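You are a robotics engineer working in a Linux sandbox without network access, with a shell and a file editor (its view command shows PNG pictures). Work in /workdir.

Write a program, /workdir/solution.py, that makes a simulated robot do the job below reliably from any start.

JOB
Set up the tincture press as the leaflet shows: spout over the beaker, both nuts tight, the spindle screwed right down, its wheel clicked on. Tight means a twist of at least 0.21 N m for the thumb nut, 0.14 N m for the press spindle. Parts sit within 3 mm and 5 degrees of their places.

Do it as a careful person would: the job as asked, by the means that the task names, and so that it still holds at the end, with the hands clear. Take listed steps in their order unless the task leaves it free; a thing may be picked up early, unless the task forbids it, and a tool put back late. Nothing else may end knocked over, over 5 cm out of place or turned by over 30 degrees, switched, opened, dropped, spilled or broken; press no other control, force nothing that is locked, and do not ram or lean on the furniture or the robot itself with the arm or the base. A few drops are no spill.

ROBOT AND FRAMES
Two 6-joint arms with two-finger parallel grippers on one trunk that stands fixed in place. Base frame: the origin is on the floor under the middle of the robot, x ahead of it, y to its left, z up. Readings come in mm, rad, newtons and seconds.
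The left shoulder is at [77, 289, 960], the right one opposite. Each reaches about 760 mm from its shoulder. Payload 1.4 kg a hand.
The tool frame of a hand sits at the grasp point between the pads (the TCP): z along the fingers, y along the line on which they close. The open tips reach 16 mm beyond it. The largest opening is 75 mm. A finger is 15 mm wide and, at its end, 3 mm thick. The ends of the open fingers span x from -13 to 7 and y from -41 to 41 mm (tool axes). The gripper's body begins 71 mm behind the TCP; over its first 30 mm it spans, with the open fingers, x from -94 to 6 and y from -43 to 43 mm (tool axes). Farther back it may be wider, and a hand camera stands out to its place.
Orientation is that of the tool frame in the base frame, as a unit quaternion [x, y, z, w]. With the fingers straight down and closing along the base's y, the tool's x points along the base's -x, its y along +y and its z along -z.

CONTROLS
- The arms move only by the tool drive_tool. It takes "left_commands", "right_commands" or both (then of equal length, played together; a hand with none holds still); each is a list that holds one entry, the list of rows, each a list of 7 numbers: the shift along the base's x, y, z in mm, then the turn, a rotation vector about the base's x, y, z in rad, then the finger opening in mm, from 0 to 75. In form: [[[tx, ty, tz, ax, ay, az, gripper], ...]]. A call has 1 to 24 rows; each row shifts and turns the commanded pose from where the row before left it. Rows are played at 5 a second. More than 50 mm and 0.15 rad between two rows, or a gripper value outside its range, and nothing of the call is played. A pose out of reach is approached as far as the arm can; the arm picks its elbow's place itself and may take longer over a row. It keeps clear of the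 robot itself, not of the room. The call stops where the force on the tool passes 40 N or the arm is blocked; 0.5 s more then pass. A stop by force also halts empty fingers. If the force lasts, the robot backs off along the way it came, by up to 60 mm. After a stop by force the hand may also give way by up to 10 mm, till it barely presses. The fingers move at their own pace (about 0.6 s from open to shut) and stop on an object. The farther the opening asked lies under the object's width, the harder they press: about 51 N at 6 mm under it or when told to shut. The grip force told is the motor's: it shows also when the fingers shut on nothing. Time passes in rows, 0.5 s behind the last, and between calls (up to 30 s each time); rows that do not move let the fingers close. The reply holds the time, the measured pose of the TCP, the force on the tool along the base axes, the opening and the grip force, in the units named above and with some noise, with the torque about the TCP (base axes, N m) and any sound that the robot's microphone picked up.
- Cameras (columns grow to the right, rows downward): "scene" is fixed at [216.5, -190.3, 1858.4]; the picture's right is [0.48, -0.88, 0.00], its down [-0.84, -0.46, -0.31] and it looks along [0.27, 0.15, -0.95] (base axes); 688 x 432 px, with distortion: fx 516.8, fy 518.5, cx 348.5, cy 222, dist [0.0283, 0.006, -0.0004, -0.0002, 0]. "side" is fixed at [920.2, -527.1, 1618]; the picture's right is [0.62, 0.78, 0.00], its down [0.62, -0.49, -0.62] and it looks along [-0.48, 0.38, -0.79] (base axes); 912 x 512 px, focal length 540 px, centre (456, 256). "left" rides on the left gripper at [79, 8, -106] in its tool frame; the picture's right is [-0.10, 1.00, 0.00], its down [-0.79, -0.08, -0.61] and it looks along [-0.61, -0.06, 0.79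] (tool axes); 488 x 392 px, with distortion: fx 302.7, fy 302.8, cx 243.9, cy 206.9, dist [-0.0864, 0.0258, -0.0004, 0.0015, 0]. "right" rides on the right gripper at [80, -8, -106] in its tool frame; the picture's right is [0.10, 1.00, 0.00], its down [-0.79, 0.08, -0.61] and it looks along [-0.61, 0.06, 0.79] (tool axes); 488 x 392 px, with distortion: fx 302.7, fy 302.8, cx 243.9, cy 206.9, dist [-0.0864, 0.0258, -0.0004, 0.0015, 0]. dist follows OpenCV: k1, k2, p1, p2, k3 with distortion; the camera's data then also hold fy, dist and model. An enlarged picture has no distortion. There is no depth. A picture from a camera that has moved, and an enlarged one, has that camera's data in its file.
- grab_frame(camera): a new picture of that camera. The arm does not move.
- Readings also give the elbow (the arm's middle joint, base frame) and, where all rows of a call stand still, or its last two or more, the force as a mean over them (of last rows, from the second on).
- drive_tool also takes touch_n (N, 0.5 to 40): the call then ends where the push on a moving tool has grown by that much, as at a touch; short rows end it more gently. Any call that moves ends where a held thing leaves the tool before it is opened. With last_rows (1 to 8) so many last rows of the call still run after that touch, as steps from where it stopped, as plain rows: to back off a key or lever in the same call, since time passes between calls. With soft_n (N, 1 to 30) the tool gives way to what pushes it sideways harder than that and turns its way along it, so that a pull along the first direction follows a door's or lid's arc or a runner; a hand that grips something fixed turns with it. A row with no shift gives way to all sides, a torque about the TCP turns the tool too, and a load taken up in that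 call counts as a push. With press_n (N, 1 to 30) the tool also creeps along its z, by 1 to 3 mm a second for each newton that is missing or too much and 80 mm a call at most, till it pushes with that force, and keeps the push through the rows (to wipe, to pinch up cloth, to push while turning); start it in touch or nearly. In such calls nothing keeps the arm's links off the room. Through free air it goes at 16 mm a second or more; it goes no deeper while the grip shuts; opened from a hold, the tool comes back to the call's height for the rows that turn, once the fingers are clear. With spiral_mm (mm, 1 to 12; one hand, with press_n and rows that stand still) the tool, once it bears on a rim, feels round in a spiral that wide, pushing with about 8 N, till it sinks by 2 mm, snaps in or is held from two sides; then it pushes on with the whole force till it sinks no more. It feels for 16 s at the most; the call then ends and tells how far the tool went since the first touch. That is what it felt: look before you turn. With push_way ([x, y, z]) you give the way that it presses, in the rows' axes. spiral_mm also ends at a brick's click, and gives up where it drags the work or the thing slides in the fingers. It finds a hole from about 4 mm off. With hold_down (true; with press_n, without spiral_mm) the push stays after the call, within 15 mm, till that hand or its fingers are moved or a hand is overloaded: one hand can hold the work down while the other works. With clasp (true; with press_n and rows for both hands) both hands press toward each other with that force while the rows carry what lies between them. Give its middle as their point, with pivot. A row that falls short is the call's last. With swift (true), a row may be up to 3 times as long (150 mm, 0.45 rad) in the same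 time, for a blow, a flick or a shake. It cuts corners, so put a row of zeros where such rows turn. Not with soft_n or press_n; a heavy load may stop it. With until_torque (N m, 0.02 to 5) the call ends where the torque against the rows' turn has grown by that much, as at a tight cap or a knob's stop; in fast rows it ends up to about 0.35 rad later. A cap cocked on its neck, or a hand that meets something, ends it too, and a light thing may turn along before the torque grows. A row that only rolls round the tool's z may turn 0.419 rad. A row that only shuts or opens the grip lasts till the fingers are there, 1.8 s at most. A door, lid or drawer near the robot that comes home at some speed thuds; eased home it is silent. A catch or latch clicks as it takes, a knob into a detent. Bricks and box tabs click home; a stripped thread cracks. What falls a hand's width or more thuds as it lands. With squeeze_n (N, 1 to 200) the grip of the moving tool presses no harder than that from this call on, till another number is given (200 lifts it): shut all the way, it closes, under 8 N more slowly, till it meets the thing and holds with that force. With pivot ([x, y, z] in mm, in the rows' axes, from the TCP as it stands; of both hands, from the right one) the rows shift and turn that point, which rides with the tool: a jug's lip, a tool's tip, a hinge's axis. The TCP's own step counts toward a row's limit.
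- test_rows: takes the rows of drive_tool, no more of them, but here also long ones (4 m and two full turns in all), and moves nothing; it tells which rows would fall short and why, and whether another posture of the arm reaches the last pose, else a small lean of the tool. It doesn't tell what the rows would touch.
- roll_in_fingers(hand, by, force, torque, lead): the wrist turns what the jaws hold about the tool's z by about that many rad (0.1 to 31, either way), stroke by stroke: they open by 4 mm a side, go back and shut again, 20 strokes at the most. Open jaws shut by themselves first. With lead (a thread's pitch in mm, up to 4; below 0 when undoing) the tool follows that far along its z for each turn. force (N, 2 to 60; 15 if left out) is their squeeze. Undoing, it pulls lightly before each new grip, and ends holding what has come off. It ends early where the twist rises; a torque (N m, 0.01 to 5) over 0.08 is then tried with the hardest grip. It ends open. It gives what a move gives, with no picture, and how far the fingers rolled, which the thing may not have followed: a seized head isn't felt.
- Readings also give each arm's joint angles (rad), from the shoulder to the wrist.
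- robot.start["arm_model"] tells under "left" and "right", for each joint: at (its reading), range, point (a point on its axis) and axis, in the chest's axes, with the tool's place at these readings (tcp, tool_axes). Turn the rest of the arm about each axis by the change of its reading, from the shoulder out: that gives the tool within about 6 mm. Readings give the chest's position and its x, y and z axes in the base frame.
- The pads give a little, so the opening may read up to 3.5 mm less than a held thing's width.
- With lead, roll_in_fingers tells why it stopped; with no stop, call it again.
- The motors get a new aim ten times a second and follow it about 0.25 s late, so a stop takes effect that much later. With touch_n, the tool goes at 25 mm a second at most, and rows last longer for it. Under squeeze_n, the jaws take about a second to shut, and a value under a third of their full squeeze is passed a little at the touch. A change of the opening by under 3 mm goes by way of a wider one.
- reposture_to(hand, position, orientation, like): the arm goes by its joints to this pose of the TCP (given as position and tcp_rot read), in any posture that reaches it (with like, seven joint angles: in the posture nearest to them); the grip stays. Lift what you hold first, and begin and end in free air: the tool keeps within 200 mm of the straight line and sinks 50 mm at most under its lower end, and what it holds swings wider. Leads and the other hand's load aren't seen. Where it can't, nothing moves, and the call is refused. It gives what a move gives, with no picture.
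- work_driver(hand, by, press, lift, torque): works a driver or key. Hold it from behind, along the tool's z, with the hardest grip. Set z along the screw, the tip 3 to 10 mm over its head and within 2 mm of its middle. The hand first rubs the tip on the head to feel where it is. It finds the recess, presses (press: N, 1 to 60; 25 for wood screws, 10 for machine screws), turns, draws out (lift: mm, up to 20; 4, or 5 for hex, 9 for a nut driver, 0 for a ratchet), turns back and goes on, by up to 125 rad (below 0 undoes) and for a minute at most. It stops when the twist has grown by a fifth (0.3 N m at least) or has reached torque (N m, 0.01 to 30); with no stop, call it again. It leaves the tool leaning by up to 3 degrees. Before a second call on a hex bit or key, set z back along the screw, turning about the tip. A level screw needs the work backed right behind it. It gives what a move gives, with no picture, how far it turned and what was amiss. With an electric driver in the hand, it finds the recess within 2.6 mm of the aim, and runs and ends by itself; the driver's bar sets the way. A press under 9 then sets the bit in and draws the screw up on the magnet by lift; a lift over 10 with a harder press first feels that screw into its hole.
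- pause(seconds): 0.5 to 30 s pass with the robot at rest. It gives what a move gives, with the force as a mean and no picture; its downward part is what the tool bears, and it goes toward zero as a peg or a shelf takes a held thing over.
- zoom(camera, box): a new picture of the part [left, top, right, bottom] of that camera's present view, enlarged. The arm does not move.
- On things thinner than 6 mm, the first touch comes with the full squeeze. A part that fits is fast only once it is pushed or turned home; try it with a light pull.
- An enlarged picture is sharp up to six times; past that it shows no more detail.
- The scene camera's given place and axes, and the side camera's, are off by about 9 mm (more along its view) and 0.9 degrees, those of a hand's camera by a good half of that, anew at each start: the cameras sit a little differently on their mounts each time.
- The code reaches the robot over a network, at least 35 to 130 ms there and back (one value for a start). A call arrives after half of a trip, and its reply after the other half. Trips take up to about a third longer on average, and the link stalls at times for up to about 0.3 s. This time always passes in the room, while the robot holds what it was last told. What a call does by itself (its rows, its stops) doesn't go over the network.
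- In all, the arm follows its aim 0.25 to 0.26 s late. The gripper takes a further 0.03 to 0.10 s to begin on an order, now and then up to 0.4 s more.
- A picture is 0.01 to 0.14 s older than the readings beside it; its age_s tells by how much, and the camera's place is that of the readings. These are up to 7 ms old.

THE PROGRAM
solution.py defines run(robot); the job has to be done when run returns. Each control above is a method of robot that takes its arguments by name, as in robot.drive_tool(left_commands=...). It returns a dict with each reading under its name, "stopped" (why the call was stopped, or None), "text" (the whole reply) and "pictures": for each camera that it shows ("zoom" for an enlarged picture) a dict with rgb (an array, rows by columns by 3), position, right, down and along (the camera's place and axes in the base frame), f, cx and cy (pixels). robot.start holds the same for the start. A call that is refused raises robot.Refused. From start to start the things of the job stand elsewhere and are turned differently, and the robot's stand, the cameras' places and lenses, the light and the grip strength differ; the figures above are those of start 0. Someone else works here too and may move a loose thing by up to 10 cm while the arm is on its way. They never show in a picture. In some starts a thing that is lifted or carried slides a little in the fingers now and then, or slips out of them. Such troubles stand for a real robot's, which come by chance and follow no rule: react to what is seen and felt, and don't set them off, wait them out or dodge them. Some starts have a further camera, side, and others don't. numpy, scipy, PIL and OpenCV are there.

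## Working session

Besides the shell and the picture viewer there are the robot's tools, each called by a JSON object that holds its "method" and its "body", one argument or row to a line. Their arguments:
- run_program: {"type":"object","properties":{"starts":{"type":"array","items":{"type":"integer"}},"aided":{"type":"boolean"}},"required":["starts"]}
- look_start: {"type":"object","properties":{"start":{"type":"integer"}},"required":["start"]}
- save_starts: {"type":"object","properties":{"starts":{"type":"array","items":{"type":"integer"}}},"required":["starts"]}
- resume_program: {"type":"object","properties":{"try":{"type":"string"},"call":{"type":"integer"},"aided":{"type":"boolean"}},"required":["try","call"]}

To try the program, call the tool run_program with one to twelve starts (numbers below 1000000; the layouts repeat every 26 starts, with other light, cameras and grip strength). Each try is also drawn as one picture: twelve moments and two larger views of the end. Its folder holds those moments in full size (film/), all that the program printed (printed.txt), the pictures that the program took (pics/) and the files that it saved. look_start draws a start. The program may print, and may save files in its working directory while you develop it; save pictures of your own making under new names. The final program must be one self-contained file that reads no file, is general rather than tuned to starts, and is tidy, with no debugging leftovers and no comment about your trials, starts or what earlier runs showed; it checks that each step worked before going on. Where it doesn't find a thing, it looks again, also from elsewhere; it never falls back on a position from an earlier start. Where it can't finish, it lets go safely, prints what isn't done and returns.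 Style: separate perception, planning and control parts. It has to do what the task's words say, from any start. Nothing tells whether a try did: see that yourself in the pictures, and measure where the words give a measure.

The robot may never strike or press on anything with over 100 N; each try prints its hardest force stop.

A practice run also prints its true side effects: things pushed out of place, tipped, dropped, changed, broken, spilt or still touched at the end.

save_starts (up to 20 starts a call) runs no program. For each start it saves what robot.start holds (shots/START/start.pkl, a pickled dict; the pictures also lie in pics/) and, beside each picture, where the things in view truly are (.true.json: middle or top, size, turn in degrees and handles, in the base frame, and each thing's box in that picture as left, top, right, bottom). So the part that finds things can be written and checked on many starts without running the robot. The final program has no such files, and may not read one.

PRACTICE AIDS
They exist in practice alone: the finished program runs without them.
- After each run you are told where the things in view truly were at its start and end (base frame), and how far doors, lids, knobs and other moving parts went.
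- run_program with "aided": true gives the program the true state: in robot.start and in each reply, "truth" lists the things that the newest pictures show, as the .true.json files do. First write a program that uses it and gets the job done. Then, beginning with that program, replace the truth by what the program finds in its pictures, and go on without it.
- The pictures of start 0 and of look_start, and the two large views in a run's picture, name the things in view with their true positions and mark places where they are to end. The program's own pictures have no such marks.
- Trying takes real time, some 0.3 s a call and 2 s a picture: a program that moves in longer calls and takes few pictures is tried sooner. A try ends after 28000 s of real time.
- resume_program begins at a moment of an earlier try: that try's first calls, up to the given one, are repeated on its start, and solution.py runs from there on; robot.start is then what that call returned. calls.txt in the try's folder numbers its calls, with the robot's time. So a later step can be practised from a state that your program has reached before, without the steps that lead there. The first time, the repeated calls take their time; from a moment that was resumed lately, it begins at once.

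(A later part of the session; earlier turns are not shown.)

```bash
cd /workdir; cat src/80_skills.py
```

```text
# ======================================================================================
# Control: the skills
# ======================================================================================

SQUEEZE = {'beaker': 25, 'strainer': 18, 'pan': 45, 'basket': 25, 'pouch': 20, 'ram': 30, 'sleeve': 30, 'bar': 50,
           'nut': 45, 'spindle': 45, 'wheel': 40}


def sits(kind, off, slack=1.0):
    """Whether a part with this turn and shift from its place is in it."""
    turn = norm(off[:2]) if SHAPES[kind].symmetric else norm(off[:3])
    slack *= 2.0 if kind == 'pouch' else 1.0
    return turn < 0.07 * slack and norm(off[3:5]) < 2.3 * slack and off[5] < 2.0 * slack


class Skills(Room):
    """Taking, putting, screwing and dragging, each guided by the hand's camera."""

    # ---- taking

    def inspect(self, arm, part):
        """Measures a loose part from close by; one that is not there is forgotten."""
        picture = arm.picture(part.middle, part.shape.radius + 30)
        if self.perched(part):
            score, thing = locate_placed(picture, part, self.press)
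        else:
            score, thing = locate(picture, part, self.others(part), 24)
        D.p('inspect', part.kind, score, 'shift', thing.middle - part.middle, 'at', thing.middle, 'lean', np.degrees(lean(thing.pose)), D.true(thing), D.pic(part.kind, picture, [thing], self.others(part))) #DBG
        if score < 0.27:
            self.things.remove(part)
            self.false_finds.append(part)
            raise Setback(f'the {part.kind} is not where it was')
        part.pose = thing.pose

    def take(self, side, part, pick):
        arm, things = self.use(side), self.obstacles(part)
        D.p('take', part.kind, side, 'cost', pick.cost, 'tilt', np.degrees(np.arctan2(pick.grip.tools[0, 2, 0], -pick.grip.tools[0, 2, 2])), 'open', pick.opening, 'back', pick.back) #DBG
        for _ in range(3):
            self.travel(arm, arm.model.joints(shift(*pick.back) @ part.pose @ pick.tool), pick.opening)
            self.inspect(arm, part)
            pick = best_pick(arm.model, part, pick.grip, things, arm.tool)
            if pick is None:
                raise Setback(f'the {part.kind} cannot be taken as planned')
            tool = part.pose @ pick.tool
            if norm(arm.error(shift(*pick.back) @ tool, (0, 0, 0)) * [100, 100, 100, 1, 1, 1]) < 25:
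                break
        arm.opening = pick.opening
        arm.follow(arm.model.joints(np.array([shift(*pick.back * share) @ tool for share in (0.9, 0.6, 0.3, 0)])), 14.0)
        pose, score = locate_held(self.close_up(arm, part), part, arm.tool, self.press[1:])
        D.p('between', score, as_vector(inverse(part.pose) @ pose) * MM) #DBG
        if score < 0.2:
            raise Setback(f'the {part.kind} is not between the fingers')
        part.pose = pose
        arm.settle(pose @ pick.tool, (0, 0, 10), np.array([20, 20, 20, 0.8, 0.8, 0.8]), 1.0)
        held = inverse(arm.tool) @ pose
        arm.set_fingers(0, squeeze_n=SQUEEZE[part.kind])
        D.p('width', arm.width, pick.grip.width) #DBG
        if abs(arm.width + 1 - pick.grip.width) > 5:
            arm.set_fingers(pick.opening)
            raise Setback(f'the fingers missed the {part.kind}')
        self.things.remove(part)
        arm.load, arm.grip = Thing(part.kind, shift(y=-place(held @ pick.tool)[1]) @ held), pick.grip
        arm.move(shift(*pick.back * 0.7) @ arm.tool)
        self.check_load(arm, self.close_up(arm, arm.held), loose=pick.grip.cost > 6)
        return arm

    @staticmethod
    def close_up(arm, part):
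        return arm.picture(part.middle, max(part.shape.radius + 12, 42))

    def check_load(self, arm, picture, loose=False):
        """Measures how the held part lies in the fingers."""
        pose, score = locate_held(picture, arm.held, arm.tool, self.press[1:], loose)
        if score < 0.3 and not loose:
            return self.check_load(arm, picture, loose=True)
        D.p('load', score, as_vector(shift(z=-8) @ inverse(arm.tool) @ pose @ inverse(arm.load.pose) @ shift(z=8)) * MM, 'w', arm.width, D.pic('load', picture, [Thing(arm.load.kind, pose)], self.press[1:])) #DBG
        if arm.width < arm.grip.width - 8 or (score < 0.2 and arm.grip.width < 8):
            kind, arm.load = arm.load.kind, None
            raise Setback(f'the {kind} is no longer held')
        arm.load.pose = inverse(arm.tool) @ pose

    # ---- putting

    def let_go(self, arm, pose):
        """Opens the fingers and draws the hand back; returns the part, which now has this pose."""
        part = Thing(arm.load.kind, pose)
        arm.relax()
        arm.set_fingers(arm.grip.width + RELEASE_SPARE)
        arm.load = None
        self.things.append(part)
        return part

    def set_down(self, arm, pose):
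        """Puts the load on the table."""
        kind, hold = arm.load.kind, inverse(arm.load.pose)
        cost, pose = best_put(arm.model, kind, hold, arm.grip.width, pose, 18, self.obstacles(), False)
        if cost == np.inf:
            raise Setback(f'the {kind} cannot be put down as it is held')
        self.travel(arm, arm.model.joints(shift(z=18) @ pose @ hold))
        self.check_load(arm, self.close_up(arm, arm.held))
        arm.move(shift(z=-3) @ pose @ inverse(arm.load.pose), 6.0)
        D.p('down', arm.held.middle, as_vector(inverse(pose) @ arm.held.pose) * MM) #DBG
        self.let_go(arm, rest(arm.held, self.things, tipping=False))
        arm.back_off()

    def transfer(self, part, way):
        D.p('transfer', part.kind, 'to', place(way.end), 'lean', np.degrees(lean(way.end))) #DBG
        part.pose = way.start
        self.set_down(self.take(way.side, part, way.pick), way.end)

    def clear_away(self, part, allowed):
        """Moves a part to one of the allowed spots."""
        takers = cheapest_first((grip.cost + tilt_cost(grip.tools[0]), side, grip)
                                for side in self.arms for grip in grips(part.kind))
        way = (plan_regrasp(self.models, part, takers, self.obstacles(part), allowed)
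               or not upright(part) and plan_righting(self.models, part, self.obstacles(part)))
        if not way:
            raise Setback(f'the {part.kind} cannot be moved out of the way')
        self.transfer(part, way)

    # ---- fitting

    def sight_press(self, arm, pictures, pose, hiders):
        """Where a pose on the press lies for this arm, going by its pictures (the last one a wide one)."""
        move = slide_search(pictures[-1], self.press, 12, hiders, level=False)[0]
        more, score = fit(pictures, moved(self.press, move), pose, [0.008] * 3 + [2.5] * 3, hiders)
        D.p('press', score, 'drift', as_vector(inverse(pose) @ more @ move @ pose) * MM, [D.pic('press', p, moved(self.press, more @ move) + hiders) for p in pictures]) #DBG
        if score < 0.28:
            raise Setback('the press is not as expected')
        return more @ move @ pose

    def sight_seat(self, arm, pose, loose=False):
        """Measures the load and the press in the same pictures; returns the pose on the press as this arm has it."""
        close = arm.picture(arm.held.middle - 8 * UP, max(arm.load.shape.radius + 20, 45))
        self.check_load(arm, close, loose)
        return self.sight_press(arm, [close, arm.picture(arm.held.middle, 500)], pose, [arm.held])

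    def sight_placed(self, arm, pose):
        """Measures the placed part; returns its turn and shift from a pose, and that pose as this arm has it."""
        part = self.placed
        close = arm.picture(part.middle, max(part.shape.radius + 20, 45))
        seat = self.sight_press(arm, [close, arm.picture(part.middle, 500)], pose, [part])
        drift = seat @ inverse(pose)
        score, thing = locate_placed(close, Thing(part.kind, drift @ part.pose), moved(self.press, drift))
        D.p('placed', score, as_vector(inverse(seat) @ thing.pose) * MM, D.true(thing), D.pic('placed', close, [thing], moved(self.press, drift))) #DBG
        if score < 0.2:
            self.things.remove(part)
            self.placed = None
            raise Setback(f'the {part.kind} is not on the press')
        part.pose = inverse(drift) @ thing.pose
        return as_vector(inverse(seat) @ thing.pose), seat

    @staticmethod
    def offset(arm, seat):
        """Turn and shift of the load from its seat."""
        return as_vector(inverse(seat) @ arm.held.pose)

    def enter(self, arm, step, seat, aside):
        """Lines the load up just over where it engages, aside mm off along the view, and lowers it."""
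        foot, view = place(arm.load.pose), (arm.tool @ arm.model.mount)[:3, 2] * [1, 1, 0]
        goal = shift(*(step.entry * UP + aside * view / (norm(view) + 0.05))) @ seat @ inverse(arm.load.pose)
        q = arm.model.joints(goal)
        high = abs(place(goal, foot)[2] - SHOULDER_HEIGHT) < 110
        hover = arm.model.tool(q - arm.shoulder_step(q, foot, 4)) if high else shift(z=4) @ goal
        arm.move(hover, 6.0)
        arm.settle(hover, foot, np.array([25, 25, 80 if step.kind in ('bar', 'pan') else 5, 1, 1, 0.4]), 0.6)
        D.p('hover', self.offset(arm, seat) * MM) #DBG
        if high:
            arm.sink(foot, self.offset(arm, seat)[5] - step.entry + 6)
        else:
            arm.move(shift(z=-6) @ goal, 6.0)
        D.p('entered', self.offset(arm, seat) * MM) #DBG

    def lower(self, arm, seat, height, wiggles):
        """Brings the load down to a height over its seat, wiggling it where it catches; tells whether it got there."""
        for attempt in range(wiggles + 1):
            arm.move(shift(z=height - 3) @ seat @ inverse(arm.load.pose), 7.0)
            reached = self.offset(arm, seat)[5]
            D.p('lowered', self.offset(arm, seat) * MM, arm.force) #DBG
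            if reached < height + 2.2:
                return True
            if attempt < wiggles:
                goal = shift(z=max(reached - 7, height - 4)) @ seat @ inverse(arm.load.pose)
                arm.wiggle(goal, place(seat), 2.0 + attempt, 0.015 * (not arm.load.shape.symmetric))
                D.p('wiggled', self.offset(arm, seat) * MM) #DBG
        return False

    def tries_to_enter(self, arm, step, pose):
        """Brings the load to the mouth of its seat again and again; each time gives the seat as this arm has it."""
        for attempt, aside in enumerate((0, 0, 0.9, -0.9, 1.8, -1.8)):
            seat = self.sight_seat(arm, pose, loose=attempt > 0)
            self.enter(arm, step, seat, aside)
            yield seat
            arm.move(shift(z=step.entry + HOVER - self.offset(arm, seat)[5]) @ arm.tool, 8.0)
        raise Setback(f'the {step.kind} does not go in')

    def insert(self, arm, step, pose):
        """Puts the load into its seat."""
        for attempt, seat in enumerate(self.tries_to_enter(arm, step, pose)):
            if (self.offset(arm, seat)[5] < step.entry - 2
                    or attempt and self.lower(arm, seat, max(step.entry - 5, 0), 1)):
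                self.lower(arm, seat, step.release, 3)
            off = self.offset(arm, self.sight_seat(arm, pose, loose=True))
            D.p('inserted', off * MM) #DBG
            if sits(step.kind, off - [0, 0, 0, 0, 0, step.release]):
                return

    def holds_fast(self, arm):
        """Whether the load stays where it is under a light pull."""
        start = arm.tool
        arm.move(shift(z=10) @ start, 6.0)
        rise = place(arm.tool)[2] - place(start)[2]
        D.p('pull', rise, arm.force) #DBG
        if rise < 5:
            arm.move(start, 6.0)
        return rise < 5

    # ---- screwing

    @staticmethod
    def turn(arm, start, hold, angle, lead, torque):
        """Turns a part clockwise from a pose, sinking by lead for each rad; tells whether it stayed under a torque."""
        angles = np.linspace(0, angle, 1 + int(np.ceil(angle / 0.143)))[1:]
        tools = start @ shift(z=-lead * angles) @ spin('z', -angles) @ hold
        free = arm.run(arm.model.joints(tools), until_torque=torque)
        D.p('stroke', free, as_vector(inverse(tools[-1]) @ arm.tool) * MM, arm.force, 'Mz %.2f' % arm.moment[2], 'lag6 %.1f' % ((arm.aim - arm.read)[5] * 1e3), arm.width) #DBG
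        return free

    def start_thread(self, arm, step, pose, stroke):
        """Sets the load on its thread and gives it a first turn; returns its height over its seat."""
        for seat in self.tries_to_enter(arm, step, pose):
            off = self.offset(arm, self.sight_seat(arm, pose, loose=True))
            D.p('on thread', off * MM) #DBG
            if sits(step.kind, off - [0, 0, 0, 0, 0, step.entry - 1.5]):
                hold = inverse(arm.load.pose)
                self.turn(arm, shift(z=off[5] - 3) @ seat, hold, stroke, step.pitch / (2 * np.pi), 0.25)
                if self.holds_fast(arm):
                    return off[5] - step.pitch * stroke / (2 * np.pi)
                arm.move(shift(z=8) @ arm.tool)
                self.travel(arm, arm.model.joints(shift(z=step.entry + HOVER) @ pose @ hold))

    def screw_down(self, arm, step, grip, pose, stroke):
        """Turns the placed part down in strokes till it is tight."""
        part, hold, lead = self.placed, grip.tools[0], step.pitch / (2 * np.pi)
        off, seat = self.sight_placed(arm, pose)
        height = off[5]
        arm.move(shift(z=height) @ seat @ hold, 12.0)
        for _ in range(int(1.3 * step.entry / (lead * stroke)) + 6):
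            guess = Thing(part.kind, shift(z=height) @ seat)
            picture = self.close_up(arm, guess)
            score, thing = locate_placed(picture, guess, self.press[1:], 5)
            off = as_vector(inverse(seat) @ thing.pose)
            D.p('  seen', score, off * MM, 'height', height, D.true(thing), D.pic('screw', picture, [thing], self.press[1:])) #DBG
            if score < 0.2:
                raise Setback(f'the {part.kind} is not on its thread')
            seat, height = seat @ shift(*off[3:5] / 3), (height + off[5]) / 2
            part.pose = shift(z=height) @ pose
            arm.settle(shift(z=height) @ seat @ hold, (0, 0, 10), np.array([15, 15, 2, 0.7, 0.7, 0.7]), 1.2, 2)
            arm.set_fingers(0, squeeze_n=D.squeeze(step)) #DBG
            free = self.turn(arm, shift(z=height - 0.5) @ seat, hold, stroke, lead, 0.15)
            if not free and D.creep(self, arm, seat, step, height): return #DBG
            arm.set_fingers(grip.width + 16)
            turned = -heading(inverse(seat) @ arm.tool @ inverse(hold)) if not free else stroke
            height -= lead * turned
            back = np.linspace(turned, 0, 1 + int(np.ceil(abs(turned) / 0.4)))
            arm.run(arm.model.joints(shift(z=height) @ seat @ spin('z', -np.r_[back, 0]) @ hold), swift=True)
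        raise Setback(f'the {part.kind} does not get tight')

    def click_on(self, arm, step, pose):
        """Pushes the wheel onto the spindle till it holds."""
        for seat in self.tries_to_enter(arm, step, pose):
            D.wheel(self, arm, step, pose, seat) #DBG
            if self.holds_fast(arm):
                return

    # ---- dragging

    def drag(self, pull):
        """Takes the base by a post and pulls it over the table."""
        arm = self.use(pull.side)
        D.p('drag', pull.side, pull.way, 'from', place(self.base.pose), np.degrees(heading(self.base.pose)), 'to', place(pull.end), np.degrees(heading(pull.end))) #DBG
        self.travel(arm, arm.model.joints(shift(*pull.back) @ pull.tool), POST_OPENING)
        tool = self.sight_press(arm, [arm.picture(place(pull.tool), 500)], pull.tool, [])
        arm.move(tool, 12.0)
        arm.set_fingers(0, squeeze_n=40)
        D.p('post width', arm.width) #DBG
        try:
            if abs(arm.width - 17) > 5:
                raise Setback('the fingers missed the post')
            goal = shift(*pull.way) @ tool
            arm.move(shift(*20 * pull.way / norm(pull.way)) @ goal, 8.0)
            D.p('dragged', place(arm.tool) - place(goal), arm.force) #DBG
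            arm.relax()
        finally:
            self.shift_press(trail(self.base.pose, pull.post, (place(arm.tool) - place(tool)) * [1, 1, 0])[-1]
                             @ inverse(self.base.pose))
            arm.set_fingers(POST_OPENING)
            arm.move(shift(*pull.back) @ arm.tool)
```

```bash
cd /workdir; cat src/60_arm.py; cat dev/h6.py dev/hcommon.py dev/dbg.py dev/lg.sh
```

```text
# ======================================================================================
# Control: the arms and the cameras
# ======================================================================================

FRICTION_LAG = np.array([4.5, 13, 8, 6.5, 6.5, 5.5]) / 1000
STICK_SLIP = np.array([2, 2.5, 3.5, 3.5, 2.5, 2]) / 1000
ROWS_A_CALL = 24


class Rig:
    """The robot with its two arms; every reply's readings are passed on to them."""

    def __init__(self, robot):
        self.robot = robot
        self.arms = {side: Arm(self, side, robot.start) for side in ('left', 'right')}

    def call(self, name, **arguments):
        try:
            reply = getattr(self.robot, name)(**arguments)
        except self.robot.Refused as refusal:
            raise Setback(f'{name} was refused: {refusal}') from None
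        D.call(name, arguments, reply) #DBG
        for arm in self.arms.values():
            if f'{arm.side}_position' in reply:
                arm.note(reply)
        return reply

    def lens(self, camera, pose):
        """A camera's whole view from a pose, good for its geometry only."""
        data = self.robot.start['pictures'][camera]
        return Picture(data['rgb'], data['f'], (data['cx'], data['cy']), pose)

    def zoom(self, camera, pixel, magnification):
        """An enlarged picture round a pixel of the camera's whole view."""
        size = np.array(self.robot.start['pictures'][camera]['rgb'].shape[1::-1])
        half = size / 2 / np.clip(magnification, 1, 6)
        middle = np.clip(pixel, half, size - half)
        box = [int(round(v)) for v in (*(middle - half), *(middle + half))]
        return self.call('zoom', camera=camera, box=box)['pictures']['zoom']


class Arm:
    """Moves one arm to true poses, making up for its calibrated errors and for the friction in its joints.

    load is the part that the hand holds, posed in tool axes, and grip the way in which it is held.
    """

    def __init__(self, rig, side, start):
        self.rig, self.side = rig, side
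        self.nominal = ArmModel(side, 0 * USUAL_ERROR)
        self.model = ArmModel(side, USUAL_ERROR)
        self.read, self.slack = None, np.zeros(6)
        self.note(start)
        self.aim = self.read.copy()
        self.opening = 75.0
        self.load = self.grip = None
        self.model.mount = inverse(self.nominal.tool(self.read)) @ given_camera_pose(start['pictures'][side])

    def note(self, reply):
        read = np.array(reply[f'{self.side}_joint angles'], float)[[0, 1, 3, 4, 5, 6]]
        places = place(self.nominal.tool(read + np.vstack([np.zeros(6), np.eye(6) * 1e-4])))
        slope = (places[1:] - places[0]).T / 1e-4
        read += slope.T @ np.linalg.solve(slope @ slope.T + 300 ** 2 * np.eye(3) / 4,
                                          reply[f'{self.side}_position'] - places[0])
        if self.read is not None:
            self.slack = np.clip(self.slack + (read - self.read) / np.maximum(self.model.error[PLAY], 1e-3), -1, 1)
        self.read = read
        self.torques = self.model.load(read + self.model.error[OFFSET])
        self.width = reply[f'{self.side}_gripper_width']
        self.force = np.array(reply[f'{self.side}_contact_force'])
        self.moment = np.array(reply[f'{self.side}_moment'])

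    @property
    def q(self):
        return self.read + self.model.bias(self.torques, self.slack)

    @property
    def tool(self):
        return self.model.tool(self.q)

    @property
    def held(self):
        """The load, posed in the base frame."""
        return Thing(self.load.kind, self.tool @ self.load.pose)

    def steps(self, waypoints, pace):
        """True joint angles for each row: pace mm a row at most, easing in and out."""
        corners = np.vstack([self.q, waypoints])
        marks = np.r_[0, np.cumsum(sweep(corners[1:], corners[:-1]))]
        rows = []
        for a, b, start, stop in zip(corners, corners[1:], marks, marks[1:]):
            fine = self.model.tool(a + (b - a) * np.linspace(0, 1, 5)[:, None])
            change = as_vector(inverse(fine[:-1]) @ fine[1:])
            size = 4 * max(norm(change[:, 3:], axis=1).max(), 325 * norm(change[:, :3], axis=1).max(), 1e-3)
            done = 0.0
            while done < 1:
                here = start + done * (stop - start)
                left = marks[-1] - here
                done = min(1.0, done + min(pace, 12 + here, 4 + 0.55 * left) / size)
                rows.append(a + (b - a) * done)
        return np.array(rows)

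    def follow(self, waypoints, pace=40.0):
        self.run(self.steps(waypoints, pace))

    def run(self, postures, **options):
        """Goes through true joint angles, a row for each, leading each moving joint by what friction holds it back."""
        way, mark, aims = np.zeros(6), self.q, []
        for q in postures:
            moving = abs(q - mark) > 0.002
            way, mark = np.where(moving, np.sign(q - mark), way), np.where(moving, q, mark)
            read = q - self.model.bias(self.model.load(q), np.where(way != 0, way, self.slack))
            aims.append(np.where(way != 0, read + FRICTION_LAG * way, self.read))
        return self.command(aims, **options)

    def command(self, aims, **options):
        """Sends the motors' aims. Returns False if a torque that was asked for ended the motion early."""
        if not np.isfinite(aims).all():
            raise Setback(f'the {self.side} arm does not reach')
        aims = np.clip(aims, JOINT_RANGE[0] + 0.004, JOINT_RANGE[1] - 0.004)
        tools = self.nominal.tool(np.array([self.aim, *aims]))
        turns = Rotation.from_matrix(tools[1:, :3, :3] @ np.swapaxes(tools[:-1, :3, :3], 1, 2)).as_rotvec()
        rows = np.c_[np.diff(tools[:, :3, 3], axis=0), turns, np.full(len(turns), self.opening)]
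        sizes = np.maximum(norm(rows[:, :3], axis=1) / 49.9, norm(turns, axis=1) / 0.1499)
        parts = np.ceil(sizes / (3 if options.get('swift') else 1) + 1e-9).astype(int)
        rows[:, :6] /= parts[:, None]
        rows = np.repeat(rows, parts, axis=0)
        for part in np.array_split(rows, np.ceil(len(rows) / ROWS_A_CALL)):
            reply = self.drive(part.tolist(), **options)
            trouble = reply['stopped'] or ('a pose was out of reach' if 'out of reach' in reply['text'] else None)
            if trouble:
                D.p('TROUBLE', D.brief(reply)) #DBG
                self.aim = self.read.copy()
                if 'left the tool' in trouble:
                    self.load = None
                if 'until_torque' in options and 'torque' in trouble:
                    return False
                raise Setback(f'the {self.side} arm was stopped: {trouble}')
        self.aim = np.array(aims[-1])
        D.track(self) #DBG
        return True

    def drive(self, rows, **options):
        return self.rig.call('drive_tool', **{f'{self.side}_commands': [rows]}, **options)

    def line(self, goal):
        """Joint angles along the straight way to a tool pose."""
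        change = as_vector(inverse(self.tool) @ goal)
        q = self.model.joints(between(self.tool, goal, 1 + int(max(norm(change[3:]) / 12, norm(change[:3]) / 0.1))))
        if self.model.room(q).min() < 0:
            raise Setback(f'the {self.side} arm does not reach')
        return q

    def move(self, goal, pace=15.0):
        self.follow(self.line(goal), pace)

    def back_off(self):
        """Draws the hand back from what lies between its fingers."""
        for back in (35 * UP, -40 * self.tool[:3, 2], 22 * UP):
            goal = shift(*back) @ self.tool
            if self.model.room(self.model.joints(goal[None]))[0] > 0.02:
                return self.move(goal)

    def wiggle(self, goal, middle, radius, twist):
        """Circles sideways round a pose and twists about the vertical through middle, to help a part in."""
        beat = np.arange(1, ROWS_A_CALL + 1)
        size, angle = abs(np.sin(np.pi * beat / ROWS_A_CALL)) ** 0.7, beat * 2 * np.pi / 7
        twists = shift(*middle) @ spin('z', twist * size * np.sin(beat * 2 * np.pi / 5)) @ shift(*-middle)
        self.run(self.model.joints(shift(radius * size * np.cos(angle), radius * size * np.sin(angle)) @ twists @ goal))

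    def press(self, force):
        """Pushes straight down with a force; returns the reply's text."""
        reply = self.drive([[0.0] * 6 + [self.opening]] * 16, press_n=force, push_way=[0, 0, -1])
        self.aim = self.read.copy()
        return reply['text']

    def error(self, goal, point, q=None):
        """Turn and shift (base axes) from the tool to a pose, taken at a point that rides with the tool."""
        tool = self.model.tool(self.q if q is None else q)
        turn = Rotation.from_matrix(goal[:3, :3] @ np.swapaxes(tool[..., :3, :3], -1, -2)).as_rotvec()
        return np.concatenate([turn, place(goal, point) - place(tool, point)], -1)

    def fine_step(self, goal, point, weights):
        """Joint steps toward a pose. A joint that moves at all stops a little at random, so few are moved."""
        error = self.error(goal, point) * weights
        slope = (error - self.error(goal, point, self.q + 1e-4 * np.eye(6)) * weights).T / 1e-4
        scatter = (slope ** 2).sum(0)
        best = np.inf, None
        for chosen in map(np.array, itertools.product((False, True), repeat=6)):
            step = np.zeros(6)
            columns = slope[:, chosen]
            step[chosen] = np.linalg.solve(columns.T @ columns + np.diag(0.004 * scatter[chosen]), columns.T @ error)
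            cost = ((error - slope @ step) ** 2).sum() + (scatter * chosen * STICK_SLIP ** 2).sum()
            best = min(best, (cost, tuple(step)))
        return np.array(best[1])

    def settle(self, goal, point, weights, within, tries=6):
        """Nudges the tool till its weighted error is small; a joint that sticks is pushed harder."""
        extra = np.zeros(6)
        for _ in range(tries):
            D.p('   settle', self.error(goal, point) * [1e3, 1e3, 1e3, 1, 1, 1], norm(self.error(goal, point) * weights)) #DBG
            step = self.fine_step(goal, point, weights)
            if norm(self.error(goal, point) * weights) < within or not step.any():
                break
            way, before = np.sign(step), self.read
            extra *= extra * way >= 0
            step += self.model.error[PLAY] * (way - self.slack) * abs(way)
            aim = before + step + FRICTION_LAG * way * np.minimum(0.7 + abs(step) / 0.02, 1) + extra * abs(way)
            self.command(np.linspace(self.aim, aim, 3)[1:])
            extra += 0.0035 * way * ((self.read - before) * way < 0.3 * abs(step))
        return norm(self.error(goal, point) * weights)

    def shoulder_step(self, q, point, drop):
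        """The step of the shoulder joint alone that lowers a point of the tool by drop."""
        step = np.array([0, 1.0, 0, 0, 0, 0])
        slope = (place(self.model.tool(q), point) - place(self.model.tool(q + 1e-3 * step), point))[2] / 1e-3
        return step * drop / slope

    def sink(self, point, drop):
        """Lowers the tool by the shoulder alone: with the other joints at rest, it strays least."""
        step = self.shoulder_step(self.q, point, drop)
        first = self.read + FRICTION_LAG * np.sign(step) / 2
        self.command(np.linspace(first, self.read + step + FRICTION_LAG * np.sign(step), 5))

    def relax(self):
        """Takes the push off whatever the hand touches."""
        self.command([self.read])

    def set_fingers(self, opening, **options):
        self.opening = float(np.clip(opening, 0, 75))
        self.drive([[0.0] * 6 + [self.opening]], **options)

    def picture(self, point, radius):
        """A picture of the hand's camera that holds a ball round the point."""
        mount = self.model.mount
        whole = self.rig.lens(self.side, self.tool @ mount)
        data = self.rig.zoom(self.side, whole.pixels(point), whole.size[1] / 2 / (radius * whole.scale(point)))
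        return Picture(data['rgb'], data['f'], (data['cx'], data['cy']), self.tool @ mount, mount, self.width)


def brief(r): return ' | '.join(l for l in r['text'].splitlines() if not l.startswith(('left_','right_','chest','t:','truth','left joints allow','right joints allow')))[:400]
def d_true(thing):
    c=[t for t in getattr(D,'truth',None) or [] if KIND.get(t['name'])==thing.kind]
    if not c: return ''
    t=min(c,key=lambda t:norm(np.array(t['centre'])-thing.middle)); return 'TRUE %s %s y%d t%d'%([int(v) for v in t['centre']],[int(v) for v in t['foot_top_z']],t['yaw'],t['tilt'])
def d_found(job,picture,found):
    D.p('found',*['%s %.2f %s l%d'%(t.kind,t.score,t.middle.round(),np.degrees(lean(t.pose))) for t in found],'of',job.missing(),D.pic('top',picture.halved,job.things+found))
def d_save(job,tag):
    st=dict(things=[(t.kind,t.pose) for t in job.things],press=[job.things.index(t) for t in job.press],placed=job.placed and job.things.index(job.placed),sightings=job.sightings,stands=job.stands,
      arms={s:(a.model.error,a.model.mount,a.slack,a.aim,a.opening) for s,a in job.arms.items()},cameras=job.cameras,aligned=job.aligned,done=len(job.done))
    pickle.dump(st,open('ck_%d.pkl'%D.n,'wb')); D.p('CHECKPOINT',tag,D.n)
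def step_done(job,step):
    part=job.press[-1]; k=side_look(job,part.middle,'set '+step.kind); D.p('DONE',step.name,d_true(part),'want',part.middle,k); d_save(job,step.kind)
def creep(job,arm,seat,step,height):
    D.p('creep at height',height); 
    if height>(3 if step.kind=='nut' else 14): return False
    arm.set_fingers(0,squeeze_n=200); t0=arm.tool; far=step.name.startswith('second') and start_no()>50
    for k in range(1,25):
        arm.run(arm.model.joints(np.array([turned_about(place(seat),-UP*.025*k)@t0]*3)))
        D.p('creep',k*25,'turned %.0f'%(-as_vector(arm.tool@inverse(t0))[2]*1e3),'lag6 %.0f'%((arm.aim-arm.read)[5]*1e3),'Mz %.2f'%arm.moment[2],arm.force,[l for l in D.last['text'].splitlines() if 'sound' in l or 'heard' in l])
        if not far and abs(arm.moment[2])>.4: break
    ok=far or abs(arm.moment[2])>.4
    if ok: arm.relax(); arm.set_fingers(arm.width+16)
    return ok
def wheel(job,arm,step,pose,seat):
    side_look(job,place(seat),'wheel'); job.lower(arm,seat,0,1); D.p(side_look(job,place(seat),'wheel'),d_true(arm.held))
    for f in (6,12,20,28):
        arm.press(f); D.p('press',f,job.offset(arm,seat)*MM,arm.force,brief(D.last)); D.p(side_look(job,place(seat),'wheel'),d_true(arm.held),d_true(job.press[-1]))
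        if 'click' in D.last['text']: break
D.brief,D.true,D.found,D.save,D.step_done,D.creep,D.wheel,D.slack=brief,d_true,d_found,d_save,step_done,creep,wheel,1.6
D.squeeze=lambda step:12
_seat=Job.seat
Job.seat=lambda s,step:s.press[-1].pose@shift(z=56.8) if step.kind=='wheel' else _seat(s,step)
_run=run
def run(robot):
    keep_start(robot)
    try: _run(robot)
    except Exception: D.p(traceback.format_exc()); print(traceback.format_exc()[-300:])
    print(D.n,round(D.t),round(time.time()-D.t0))
import json,glob,traceback
KIND={'press base':'base','porcelain beaker':'beaker','little strainer':'strainer','drip pan':'pan','punched basket':'basket','herb pouch':'pouch','wooden ram':'ram','spacer sleeve':'sleeve','cross bar':'bar','thumb nut':'nut','press spindle':'spindle','hand wheel':'wheel','tincture press leaflet':'leaflet','basket parts board':'board','screw parts board':'board'}
def from_truth(ts):
    out=[]
    for t in ts:
        k=KIND.get(t['name'])
        if not k: continue
        p=shift(*t['centre'][:2],740 if k in('board','base','leaflet') else t['foot_top_z'][0])@spin('z',np.radians(t['yaw']))
        if k=='pan': p=p@shift(y=12.3)
        if k=='bar': pass
        out.append(Thing(k,p))
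    return out
def layout_truth(s):
    T={}
    for f in glob.glob(f'/workdir/shots/{s%26}/pics/*.true.json'):
        for t in json.load(open(f))['things']: T[(t['name'],tuple(t['centre']))]=t
    return list(T.values())
def start_no(): return int(os.getcwd().split('start')[-1].split('_')[0].split('/')[0])
def restore(job,path):
    st=pickle.load(open(path,'rb')); job.things=[Thing(k,p) for k,p in st['things']]; job.press=[job.things[i] for i in st['press']]; job.base=job.press[0]
    job.sightings,job.stands=st['sightings'],st['stands']
    for s,a in job.arms.items(): e,m,a.slack,a.aim,a.opening=st["arms"][s]; a.model=ArmModel(s,e,m)
    job.load=st['load'] and Thing(*st['load']); job.grip=st['grip'] and Grip(*st['grip']); D.n=int(path.split('ck_')[-1][:-4])
    for k,v in st.get('extra',{}).items(): setattr(job,k,v)
def side_look(job,point,tag,things=()):
    cam='side' if 'side' in job.rig.robot.start['pictures'] else 'scene'; lens=job.rig.robot.start['pictures'][cam]; w=Picture(lens['rgb'],lens['f'],(lens['cx'],lens['cy']),given_camera_pose(lens))
    d=job.rig.zoom(cam,w.pixels(point),6); return D.pic(tag,Picture(d['rgb'],d['f'],(d['cx'],d['cy']),w.pose),things)
def true_of(job,kind,near):
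    c=[t for t in D.truth if KIND.get(t['name'])==kind]
    if c: t=min(c,key=lambda t:norm(np.array(t['centre'])-near)); return t['centre'],t['foot_top_z'],'yaw',t['yaw'],'tilt',t['tilt']

def resumed(robot,run,n):
    st=pickle.load(open(f'/workdir/runs/{run}/start.pkl','rb')); robot.start=dict(robot.start); robot.start['pictures']=st
    job=Job(robot); restore(job,f'/workdir/runs/{run}/ck_{n}.pkl'); return job
def keep_start(robot): pickle.dump(robot.start['pictures'],open('start.pkl','wb'))
def brief(r): return ' | '.join(l for l in r['text'].splitlines() if not l.startswith(('left_','right_','chest','t:','truth','left joints allow','right joints allow')))[:500]
import pickle, time, sys, os
class Dbg:
    def __init__(s): s.n=0; s.k=0; s.t0=time.time(); s.rec=[]; s.tr=[]; s.f=open('log.txt','w'); s.t=0; s.tc={}
    def call(s,name,args,reply):
        s.n+=1; s.args=args; s.t=reply.get('t',s.t); s.last=reply; s.tc[name]=s.tc.get(name,0)+1
        if 'truth' in reply and reply['truth']: s.truth=reply['truth']
        if reply.get('stopped'): s.p('STOP',name,reply['stopped'])
    def p(s,*a):
        a=[np.round(x,1) if isinstance(x,np.ndarray) else ('%.2f'%x if isinstance(x,float) else x) for x in a]
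        print('[%d t%.0f r%.0f]'%(s.n,s.t,time.time()-s.t0),*a,file=s.f,flush=True)
    def track(s,arm): s.tr.append((s.n,arm.side,arm.aim.copy(),arm.read.copy(),arm.force,arm.moment))
    def pic(s,tag,picture,things,hiders=(),**extra):
        s.k+=1
        d=dict(tag=tag,n=s.n,jpg=cv2.imencode('.png',picture.rgb)[1],focal=picture.focal,centre=picture.centre+.5,pose=picture.pose,mount=picture.mount,opening=picture.opening,
               things=[(t.kind,t.pose.copy()) for t in things],hiders=[(t.kind,t.pose.copy()) for t in hiders],truth=getattr(s,'truth',None),**extra)
        with open('pics.pkl','ab') as f: pickle.dump(d,f)
        return '#%d'%(s.k-1)
    def save(s,job,tag):
        st=job.state(); pickle.dump(st,open('ck_%d.pkl'%s.n,'wb')); s.p('CHECKPOINT',tag,s.n); pickle.dump(s.tr,open('track.pkl','wb'))
np.set_printoptions(suppress=True,linewidth=200)
D=Dbg() if 'NODBG' not in globals() else None
#!/bin/bash
# compact log: settle lines folded
f=$(ls -d /workdir/runs/$1* | tail -1)/log.txt
awk '{ if ($0 ~ /settle/) { s = s " " $NF } else { if (s!="") print "      settle" s; s=""; print } } END { if (s!="") print "      settle" s }' $f | sed -E 's/ +/ /g; s/\[ /[/g; s/ r[0-9]+\]/]/' | cut -c1-${2:-230}
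```

```bash
cd /workdir; cat src/70_room.py
```

```text
# ======================================================================================
# Control: getting about and looking round
# ======================================================================================

PARKED = np.array([-2.2, -0.2, 1.65, 1.4, np.pi / 2, 0.0])
AHEAD = np.array([0.0, -0.2, 1.65, 1.4, np.pi / 2, 0.0])
WHOLE_TABLE = np.array([(x, y, TABLE) for x in (-100, 1050) for y in (-800, 900)])
SEARCH_LOW, SEARCH_HIGH = (-560, -240), (560, 400)
MM = np.array([1e3, 1e3, 1e3, 1, 1, 1]) #DBG


class Room:
    """What is known of the things on the table, and the means to keep that up to date.

    press holds the base and the parts that are in their places; placed is a part that has been let go on
    the press but is not yet known to be right.
    """

    def __init__(self, robot):
        self.rig = Rig(robot)
        self.arms = self.rig.arms
        self.cameras = {name: given_camera_pose(robot.start['pictures'][name])
                        for name in ('scene', 'side') if name in robot.start['pictures']}
        self.aligned = set()
        self.things, self.press, self.placed = [], [], None
        self.sightings, self.stands, self.false_finds = [], [], []

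    @property
    def models(self):
        return {side: arm.model for side, arm in self.arms.items()}

    @property
    def base(self):
        return self.press[0]

    @property
    def loose(self):
        return [thing for thing in self.things if thing.kind in RESTS and thing not in (*self.press, self.placed)]

    def missing(self):
        """The kinds of the parts whose places are not known."""
        return list((Counter(step.kind for step in STEPS) - Counter(thing.kind for thing in self.things)).elements())

    def others(self, *left_out):
        return [thing for thing in self.things if thing not in left_out]

    def obstacles(self, *left_out):
        return self.others(*left_out) + [TRUNK]

    # ---- getting about

    def travel(self, arm, goal, opening=None, margin=22.0):
        """Takes the arm, with what it holds, round all things to the joint angles goal."""
        things = self.obstacles()
        arm.opening = arm.opening if opening is None else opening
        width = arm.width if arm.load else max(arm.opening, arm.width)
        if not np.isfinite(goal).all() or arm_clearance(arm.model, goal, things, arm.opening) < -3:
            raise Setback(f'the {arm.side} arm has no room where it is to go')
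        path = plan_path(arm.model, arm.q, goal, lambda q: arm_clearance(arm.model, q, things, width, arm.load), margin)
        arm.follow(path, 32.0 if arm.load else 45.0)

    def swing(self, arm, posture=PARKED):
        """Brings the arm to a resting posture; parked, it is out of the other's way and out of the cameras' views."""
        for last_try in (False, False, True):
            try:
                if abs(arm.q - posture).max() > 0.2:
                    self.travel(arm, posture, margin=35.0)
                return
            except Setback:
                if last_try:
                    raise
                arm.back_off()

    def use(self, side):
        self.swing(self.arms['left' if side == 'right' else 'right'])
        return self.arms[side]

    # ---- looking round

    def look(self, camera, pose, area):
        """A view from above on the points of area, joined from enlarged pictures, with the robot left blank."""
        whole = self.rig.lens(camera, pose)
        pixels = whole.pixels(area)
        low, high = np.clip([pixels.min(0) - 10, pixels.max(0) + 10], 0, whole.size)
        counts = np.ceil((high - low + 1) / whole.size * 0.9 * TOP_VIEW_SCALE / whole.scale(area.mean(0))).astype(int)
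        magnification = 0.93 * (whole.size * counts / (high - low + 1)).min()
        tiles = [self.rig.zoom(camera, low + (high - low) * (np.array(tile) + 0.5) / counts, magnification)
                 for tile in np.ndindex(*counts)]
        picture = top_view(tiles, pose, area)
        for hull in TRUNK_HULLS + [hull for arm in self.arms.values() for hull in arm.model.hulls(arm.q, arm.width)]:
            picture.blank_out(hull)
        return picture

    def fixed_views(self, area):
        """(camera, picture) for the fixed cameras, with the arms first aside and then ahead."""
        for posture, camera in itertools.product((PARKED, AHEAD), self.cameras):
            for arm in self.arms.values():
                self.swing(arm, posture)
            yield camera, self.look(camera, self.cameras[camera], area)

    def views(self):
        """(picture, part of the table) for views of the workplace from ever other places, at last from the hands."""
        frame = workplace(self.things)
        corners = apply(frame, box_corners((*SEARCH_LOW, 0), (*SEARCH_HIGH, 70)))
        for camera, picture in self.fixed_views(corners):
            if camera not in self.aligned:
                self.move_camera(camera, picture, align_camera(picture, self.others(*self.loose)))
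            yield picture, (frame, SEARCH_LOW, SEARCH_HIGH)
        for spot in grid(np.eye(4), SEARCH_LOW, SEARCH_HIGH, 300):
            view = plan_view(self.models, place(frame, spot), self.obstacles())
            if view:
                arm, low, high = self.use(view[0]), spot[:2] - 180, spot[:2] + 180
                self.travel(arm, view[1], 75, margin=40)
                corners = apply(frame, box_corners((*low, 0), (*high, 0)))
                yield self.look(arm.side, arm.tool @ arm.model.mount, corners), (frame, low, high)

    def move_camera(self, camera, picture, move):
        D.p('camera', camera, as_vector(inverse(picture.pose) @ move @ picture.pose) * MM) #DBG
        picture.move_camera(move)
        self.cameras[camera] = move @ self.cameras[camera]
        self.aligned.add(camera)

    def plausible(self, part):
        """Whether a find is within reach, and has not twice turned out to be nothing."""
        reach = min(norm((part.middle - place(model.root))[:2]) for model in self.models.values())
        return reach < 780 and sum(other.kind == part.kind and norm(other.middle - part.middle) < 15
                                   for other in self.false_finds) < 2

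    def add_parts(self, picture, area):
        found = find_parts(picture, self.missing(), self.things, area, self.plausible)
        D.found(self, picture, found) #DBG
        self.things += found

    def survey(self):
        """The first look: finds the base, the boards, the leaflet and such parts as are in sight."""
        for camera, picture in self.fixed_views(WHOLE_TABLE):
            try:
                base, move = find_base(picture)
                self.move_camera(camera, picture, move)
                fixed = find_boards(picture, base)
            except Setback:
                self.aligned.clear()
                continue
            frame = workplace(fixed)
            self.things, self.press = [base, *fixed, find_leaflet(picture, frame)[1]], [base]
            return self.add_parts(picture, (frame, SEARCH_LOW, SEARCH_HIGH))
        raise Setback('the base and the boards are not in sight')

    def search(self, press_moved=False):
        """Checks that the known things are still there, and looks for the missing parts till all are found."""
        for count, (picture, area) in enumerate(self.views()):
            if count == 0:
                self.check_parts(picture)
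                self.check_press(picture, press_moved)
            if self.missing():
                self.add_parts(picture, area)
            if not self.missing():
                return
        self.false_finds.clear()

    def check_parts(self, picture):
        for part in self.loose:
            if picture.sees(part) and not self.perched(part):
                score, thing = locate(picture, part, self.others(part), 10)
                score += likeness(picture, thing, self.things)
                D.p('check', part.kind, score, thing.middle - part.middle) #DBG
                if score < 0.33:
                    self.things.remove(part)

    def check_press(self, picture, press_moved):
        """If the press has moved, it is measured anew by both hands."""
        group = self.press + [self.placed] * bool(self.placed)
        move, score = refind(picture, self.press, 130, 0.8)
        change = as_vector(inverse(self.base.pose) @ move @ self.base.pose)
        D.p('check press', score, change * MM, D.pic('press', picture.halved, moved(group, move))) #DBG
        if score > 0.3 and (press_moved or norm(change[3:]) > 8 or abs(change[2]) > 0.05):
            self.shift_press(move)
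            self.add_stand()
            for side in self.arms:
                self.sight_base_from_views(side, 2)

    def perched(self, part):
        """Whether a part lies on the press and not on the table."""
        return part.middle[2] - place(rest(part, self.things), part.shape.middle)[2] > 9

    # ---- calibration

    def add_stand(self):
        self.stands.append((*place(self.base.pose)[:2], heading(self.base.pose)))

    def shift_press(self, move):
        for thing in self.press + [self.placed] * bool(self.placed):
            thing.pose = move @ thing.pose

    def calibrate_mount(self, arm):
        """Measures where the hand's camera sits, from pictures of the fingers; tells whether that worked."""
        pictures, openings = [], []
        for opening in (30, 75):
            arm.set_fingers(opening)
            picture = arm.picture(place(arm.tool), 45)
            picture.pose, picture.mount = arm.model.mount, None
            pictures.append(picture)
            openings.append(arm.width)
        mount, score = measure_mount(pictures, openings)
        D.p('mount', arm.side, score, as_vector(inverse(arm.model.mount) @ mount) * MM) #DBG
        if score > 0.45:
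            arm.model.mount = mount
        return score > 0.45

    def sight_base(self, arm):
        """Measures the base with the hand's camera and calibrates anew; tells whether the base was found."""
        reach = (70, 40, 25)[min(2, sum(sighting[0] == arm.side for sighting in self.sightings))]
        picture = arm.picture(place(self.base.pose @ SIGHT_POINT), 110 + reach)
        hiders = self.others(*self.press)
        found = moved(self.press, slide_search(picture, self.press, reach, hiders)[0])
        move, score = fit([picture], found, found[0].pose @ SIGHT_POINT, [0.1] * 3 + [20] * 3, hiders,
                          (8, 6, 6, 4, 4, 2.5, 1.5, 1.2))
        D.p('sight', arm.side, score, as_vector(inverse(self.base.pose) @ move @ found[0].pose) * MM, D.pic('sight', picture, moved(found, move), hiders)) #DBG
        if score < 0.3:
            return False
        seen = inverse(picture.pose) @ move @ found[0].pose
        self.sightings.append((arm.side, len(self.stands) - 1, arm.read, arm.torques, arm.slack, seen))
        models, stands = calibrate(self.models, self.sightings, self.stands)
        for side, model in models.items():
            self.arms[side].model = model
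        self.shift_press(on_table(*stands[-1]) @ inverse(self.base.pose))
        return True

    def sight_base_from_views(self, side, count):
        """Looks at the base from so many places, and from spare ones where that fails; returns how often it worked."""
        arm, seen = self.use(side), 0
        views = plan_base_views(arm.model, self.base.pose, self.obstacles(), count + 4)
        views, spares = views[:count], views[count:]
        while views:
            view = views.pop(int(sweep(np.array(views), arm.q).argmin()))
            with suppress(Setback):
                self.travel(arm, view, 75, margin=40)
                seen += self.sight_base(arm)
            if spares and seen + len(views) < count:
                views.append(spares.pop(0))
        return seen

    def calibrate_arms(self):
        """Calibrates both arms on the base, and carries the correction of its place over to all that was seen."""
        self.add_stand()
        supposed = self.base.pose
        for side, arm in self.arms.items():
            for posture in (arm.q, AHEAD, PARKED):
                self.swing(arm, posture)
                if self.calibrate_mount(arm):
                    break
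            if self.sight_base_from_views(side, 7) < 4:
                raise Setback(f'the {side} camera does not find the base')
            D.p('cal', side, np.round(arm.model.error * np.r_[[1e3] * 18, MM, MM, 1, 1, 1], 1).tolist(), place(self.base.pose), np.degrees(heading(self.base.pose))) #DBG
        move = self.base.pose @ inverse(supposed)
        for thing in self.others(self.base):
            thing.pose = move @ thing.pose
        for camera in self.aligned:
            self.cameras[camera] = move @ self.cameras[camera]
```

```bash
cd /workdir; dev/lg.sh 024_start1/ 220 > /tmp/l1.txt 2>/dev/null || true; ls runs | tail -5; dev/lg.sh 024_start1 220 | head -0; f=runs/024_start1/log.txt; wc -l $f; grep -n "DONE\|SETBACK\|STOP\|CHECKPOINT\|TROUBLE" $f | cut -c1-250
```

```text
023_start53
023_start79
024_start1
024_start13
024_start52
942 runs/024_start1/log.txt
37:[68 t136 r344] CHECKPOINT surveyed 68
38:[68 t136 r344] CHECKPOINT base 68
60:[93 t198 r405] DONE beaker in its ring TRUE [275, 38, 775] [754, 796] y-107 t0 want [268.7  33.7 775. ] #29
61:[93 t198 r405] CHECKPOINT beaker 93
122:[154 t264 r550] DONE strainer on the beaker TRUE [274, 39, 793] [782, 805] y141 t0 want [268.7  33.7 792.9] #59
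123:[154 t264 r550] CHECKPOINT strainer 154
145:[178 t294 r603] DONE pan on the pedestal TRUE [332, 44, 822] [810, 833] y-84 t0 want [326.7  39.9 821.5] #71
146:[178 t294 r603] CHECKPOINT pan 178
171:[207 t330 r665] DONE basket in the pan TRUE [344, 46, 848] [820, 876] y-151 t0 want [338.9  41.3 848. ] #83
172:[207 t330 r665] CHECKPOINT basket 207
200:[241 t383 r746] DONE pouch in the basket TRUE [345, 47, 842] [820, 864] y-131 t0 want [338.9  41.3 842. ] #95
201:[241 t383 r746] CHECKPOINT pouch 241
289:[325 t490 r936] SETBACK the ram does not go in
401:[445 t628 r1184] SETBACK the ram does not go in
442:[499 t696 r1307] DONE ram on the pouch TRUE [344, 47, 881] [864, 898] y-21 t0 want [338.9  41.3 881. ] #189
443:[499 t696 r1307] CHECKPOINT ram 499
481:[541 t755 r1417] DONE first sleeve on its post TRUE [352, -20, 873] [844, 902] y138 t0 want [346.  -24.7 872.8] #207
482:[541 t755 r1417] CHECKPOINT sleeve 541
507:[569 t790 r1485] DONE second sleeve on its post TRUE [337, 112, 873] [844, 902] y-147 t0 want [331.8 107.2 872.8] #219
508:[569 t790 r1485] CHECKPOINT sleeve 569
536:[600 t826 r1551] DONE bar on the posts TRUE [344, 47, 913] [902, 923] y97 t0 want [338.9  41.3 912.3] #231
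537:[600 t826 r1551] CHECKPOINT bar 600
612:[709 t1056 r2009] STOP drive_tool stopped in row 4 (right hand): the torque grew by the amount asked; the commanded pose is now the measured one
613:[709 t1056 r2009] TROUBLE stopped in row 4 (right hand): the torque grew by the amount asked; the commanded pose is now the measured one
627:[725 t1071 r2054] DONE first nut tight TRUE [352, -19, 926] [918, 934] y72 t0 want [346.  -24.7 925.4] #258
628:[725 t1071 r2054] CHECKPOINT nut 725
700:[836 t1303 r2496] STOP drive_tool stopped in row 9 (left hand): the torque grew by the amount asked; the commanded pose is now the measured one
701:[836 t1303 r2496] TROUBLE stopped in row 9 (left hand): the torque grew by the amount asked; the commanded pose is now the measured one
714:[851 t1317 r2545] DONE second nut tight TRUE [337, 112, 926] [918, 934] y-164 t0 want [331.8 107.2 925. ] #285
715:[851 t1317 r2545] CHECKPOINT nut 851
775:[941 t1502 r2820] STOP drive_tool stopped in row 8 (left hand): the torque grew by the amount asked; the commanded pose is now the measured one
776:[941 t1502 r2820] TROUBLE stopped in row 8 (left hand): the torque grew by the amount asked; the commanded pose is now the measured one
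790:[957 t1517 r2854] DONE spindle screwed down TRUE [344, 47, 932] [899, 966] y-13 t0 want [338.9  41.3 933.3] #308
791:[957 t1517 r2854] CHECKPOINT spindle 957
824:[995 t1583 r2967] STOP drive_tool stopped in row 10 (right hand): the force on the tool passed its limit at 40 N (the readings are from after the stop); the commanded pose is now the measured one
830:[1003 t1588 r2987] SETBACK the wheel is not on the press
834:[1017 t1606 r3016] SETBACK the wheel is not on the press
852:[1119 t1762 r3345] SETBACK the wheel is not in sight
870:[1222 t1938 r3686] SETBACK the wheel is not in sight
888:[1325 t2109 r4060] SETBACK the wheel is not in sight
906:[1428 t2290 r4414] SETBACK the wheel is not in sight
924:[1531 t2463 r4764] SETBACK the wheel is not in sight
942:[1634 t2643 r5061] SETBACK the wheel is not in sight
```

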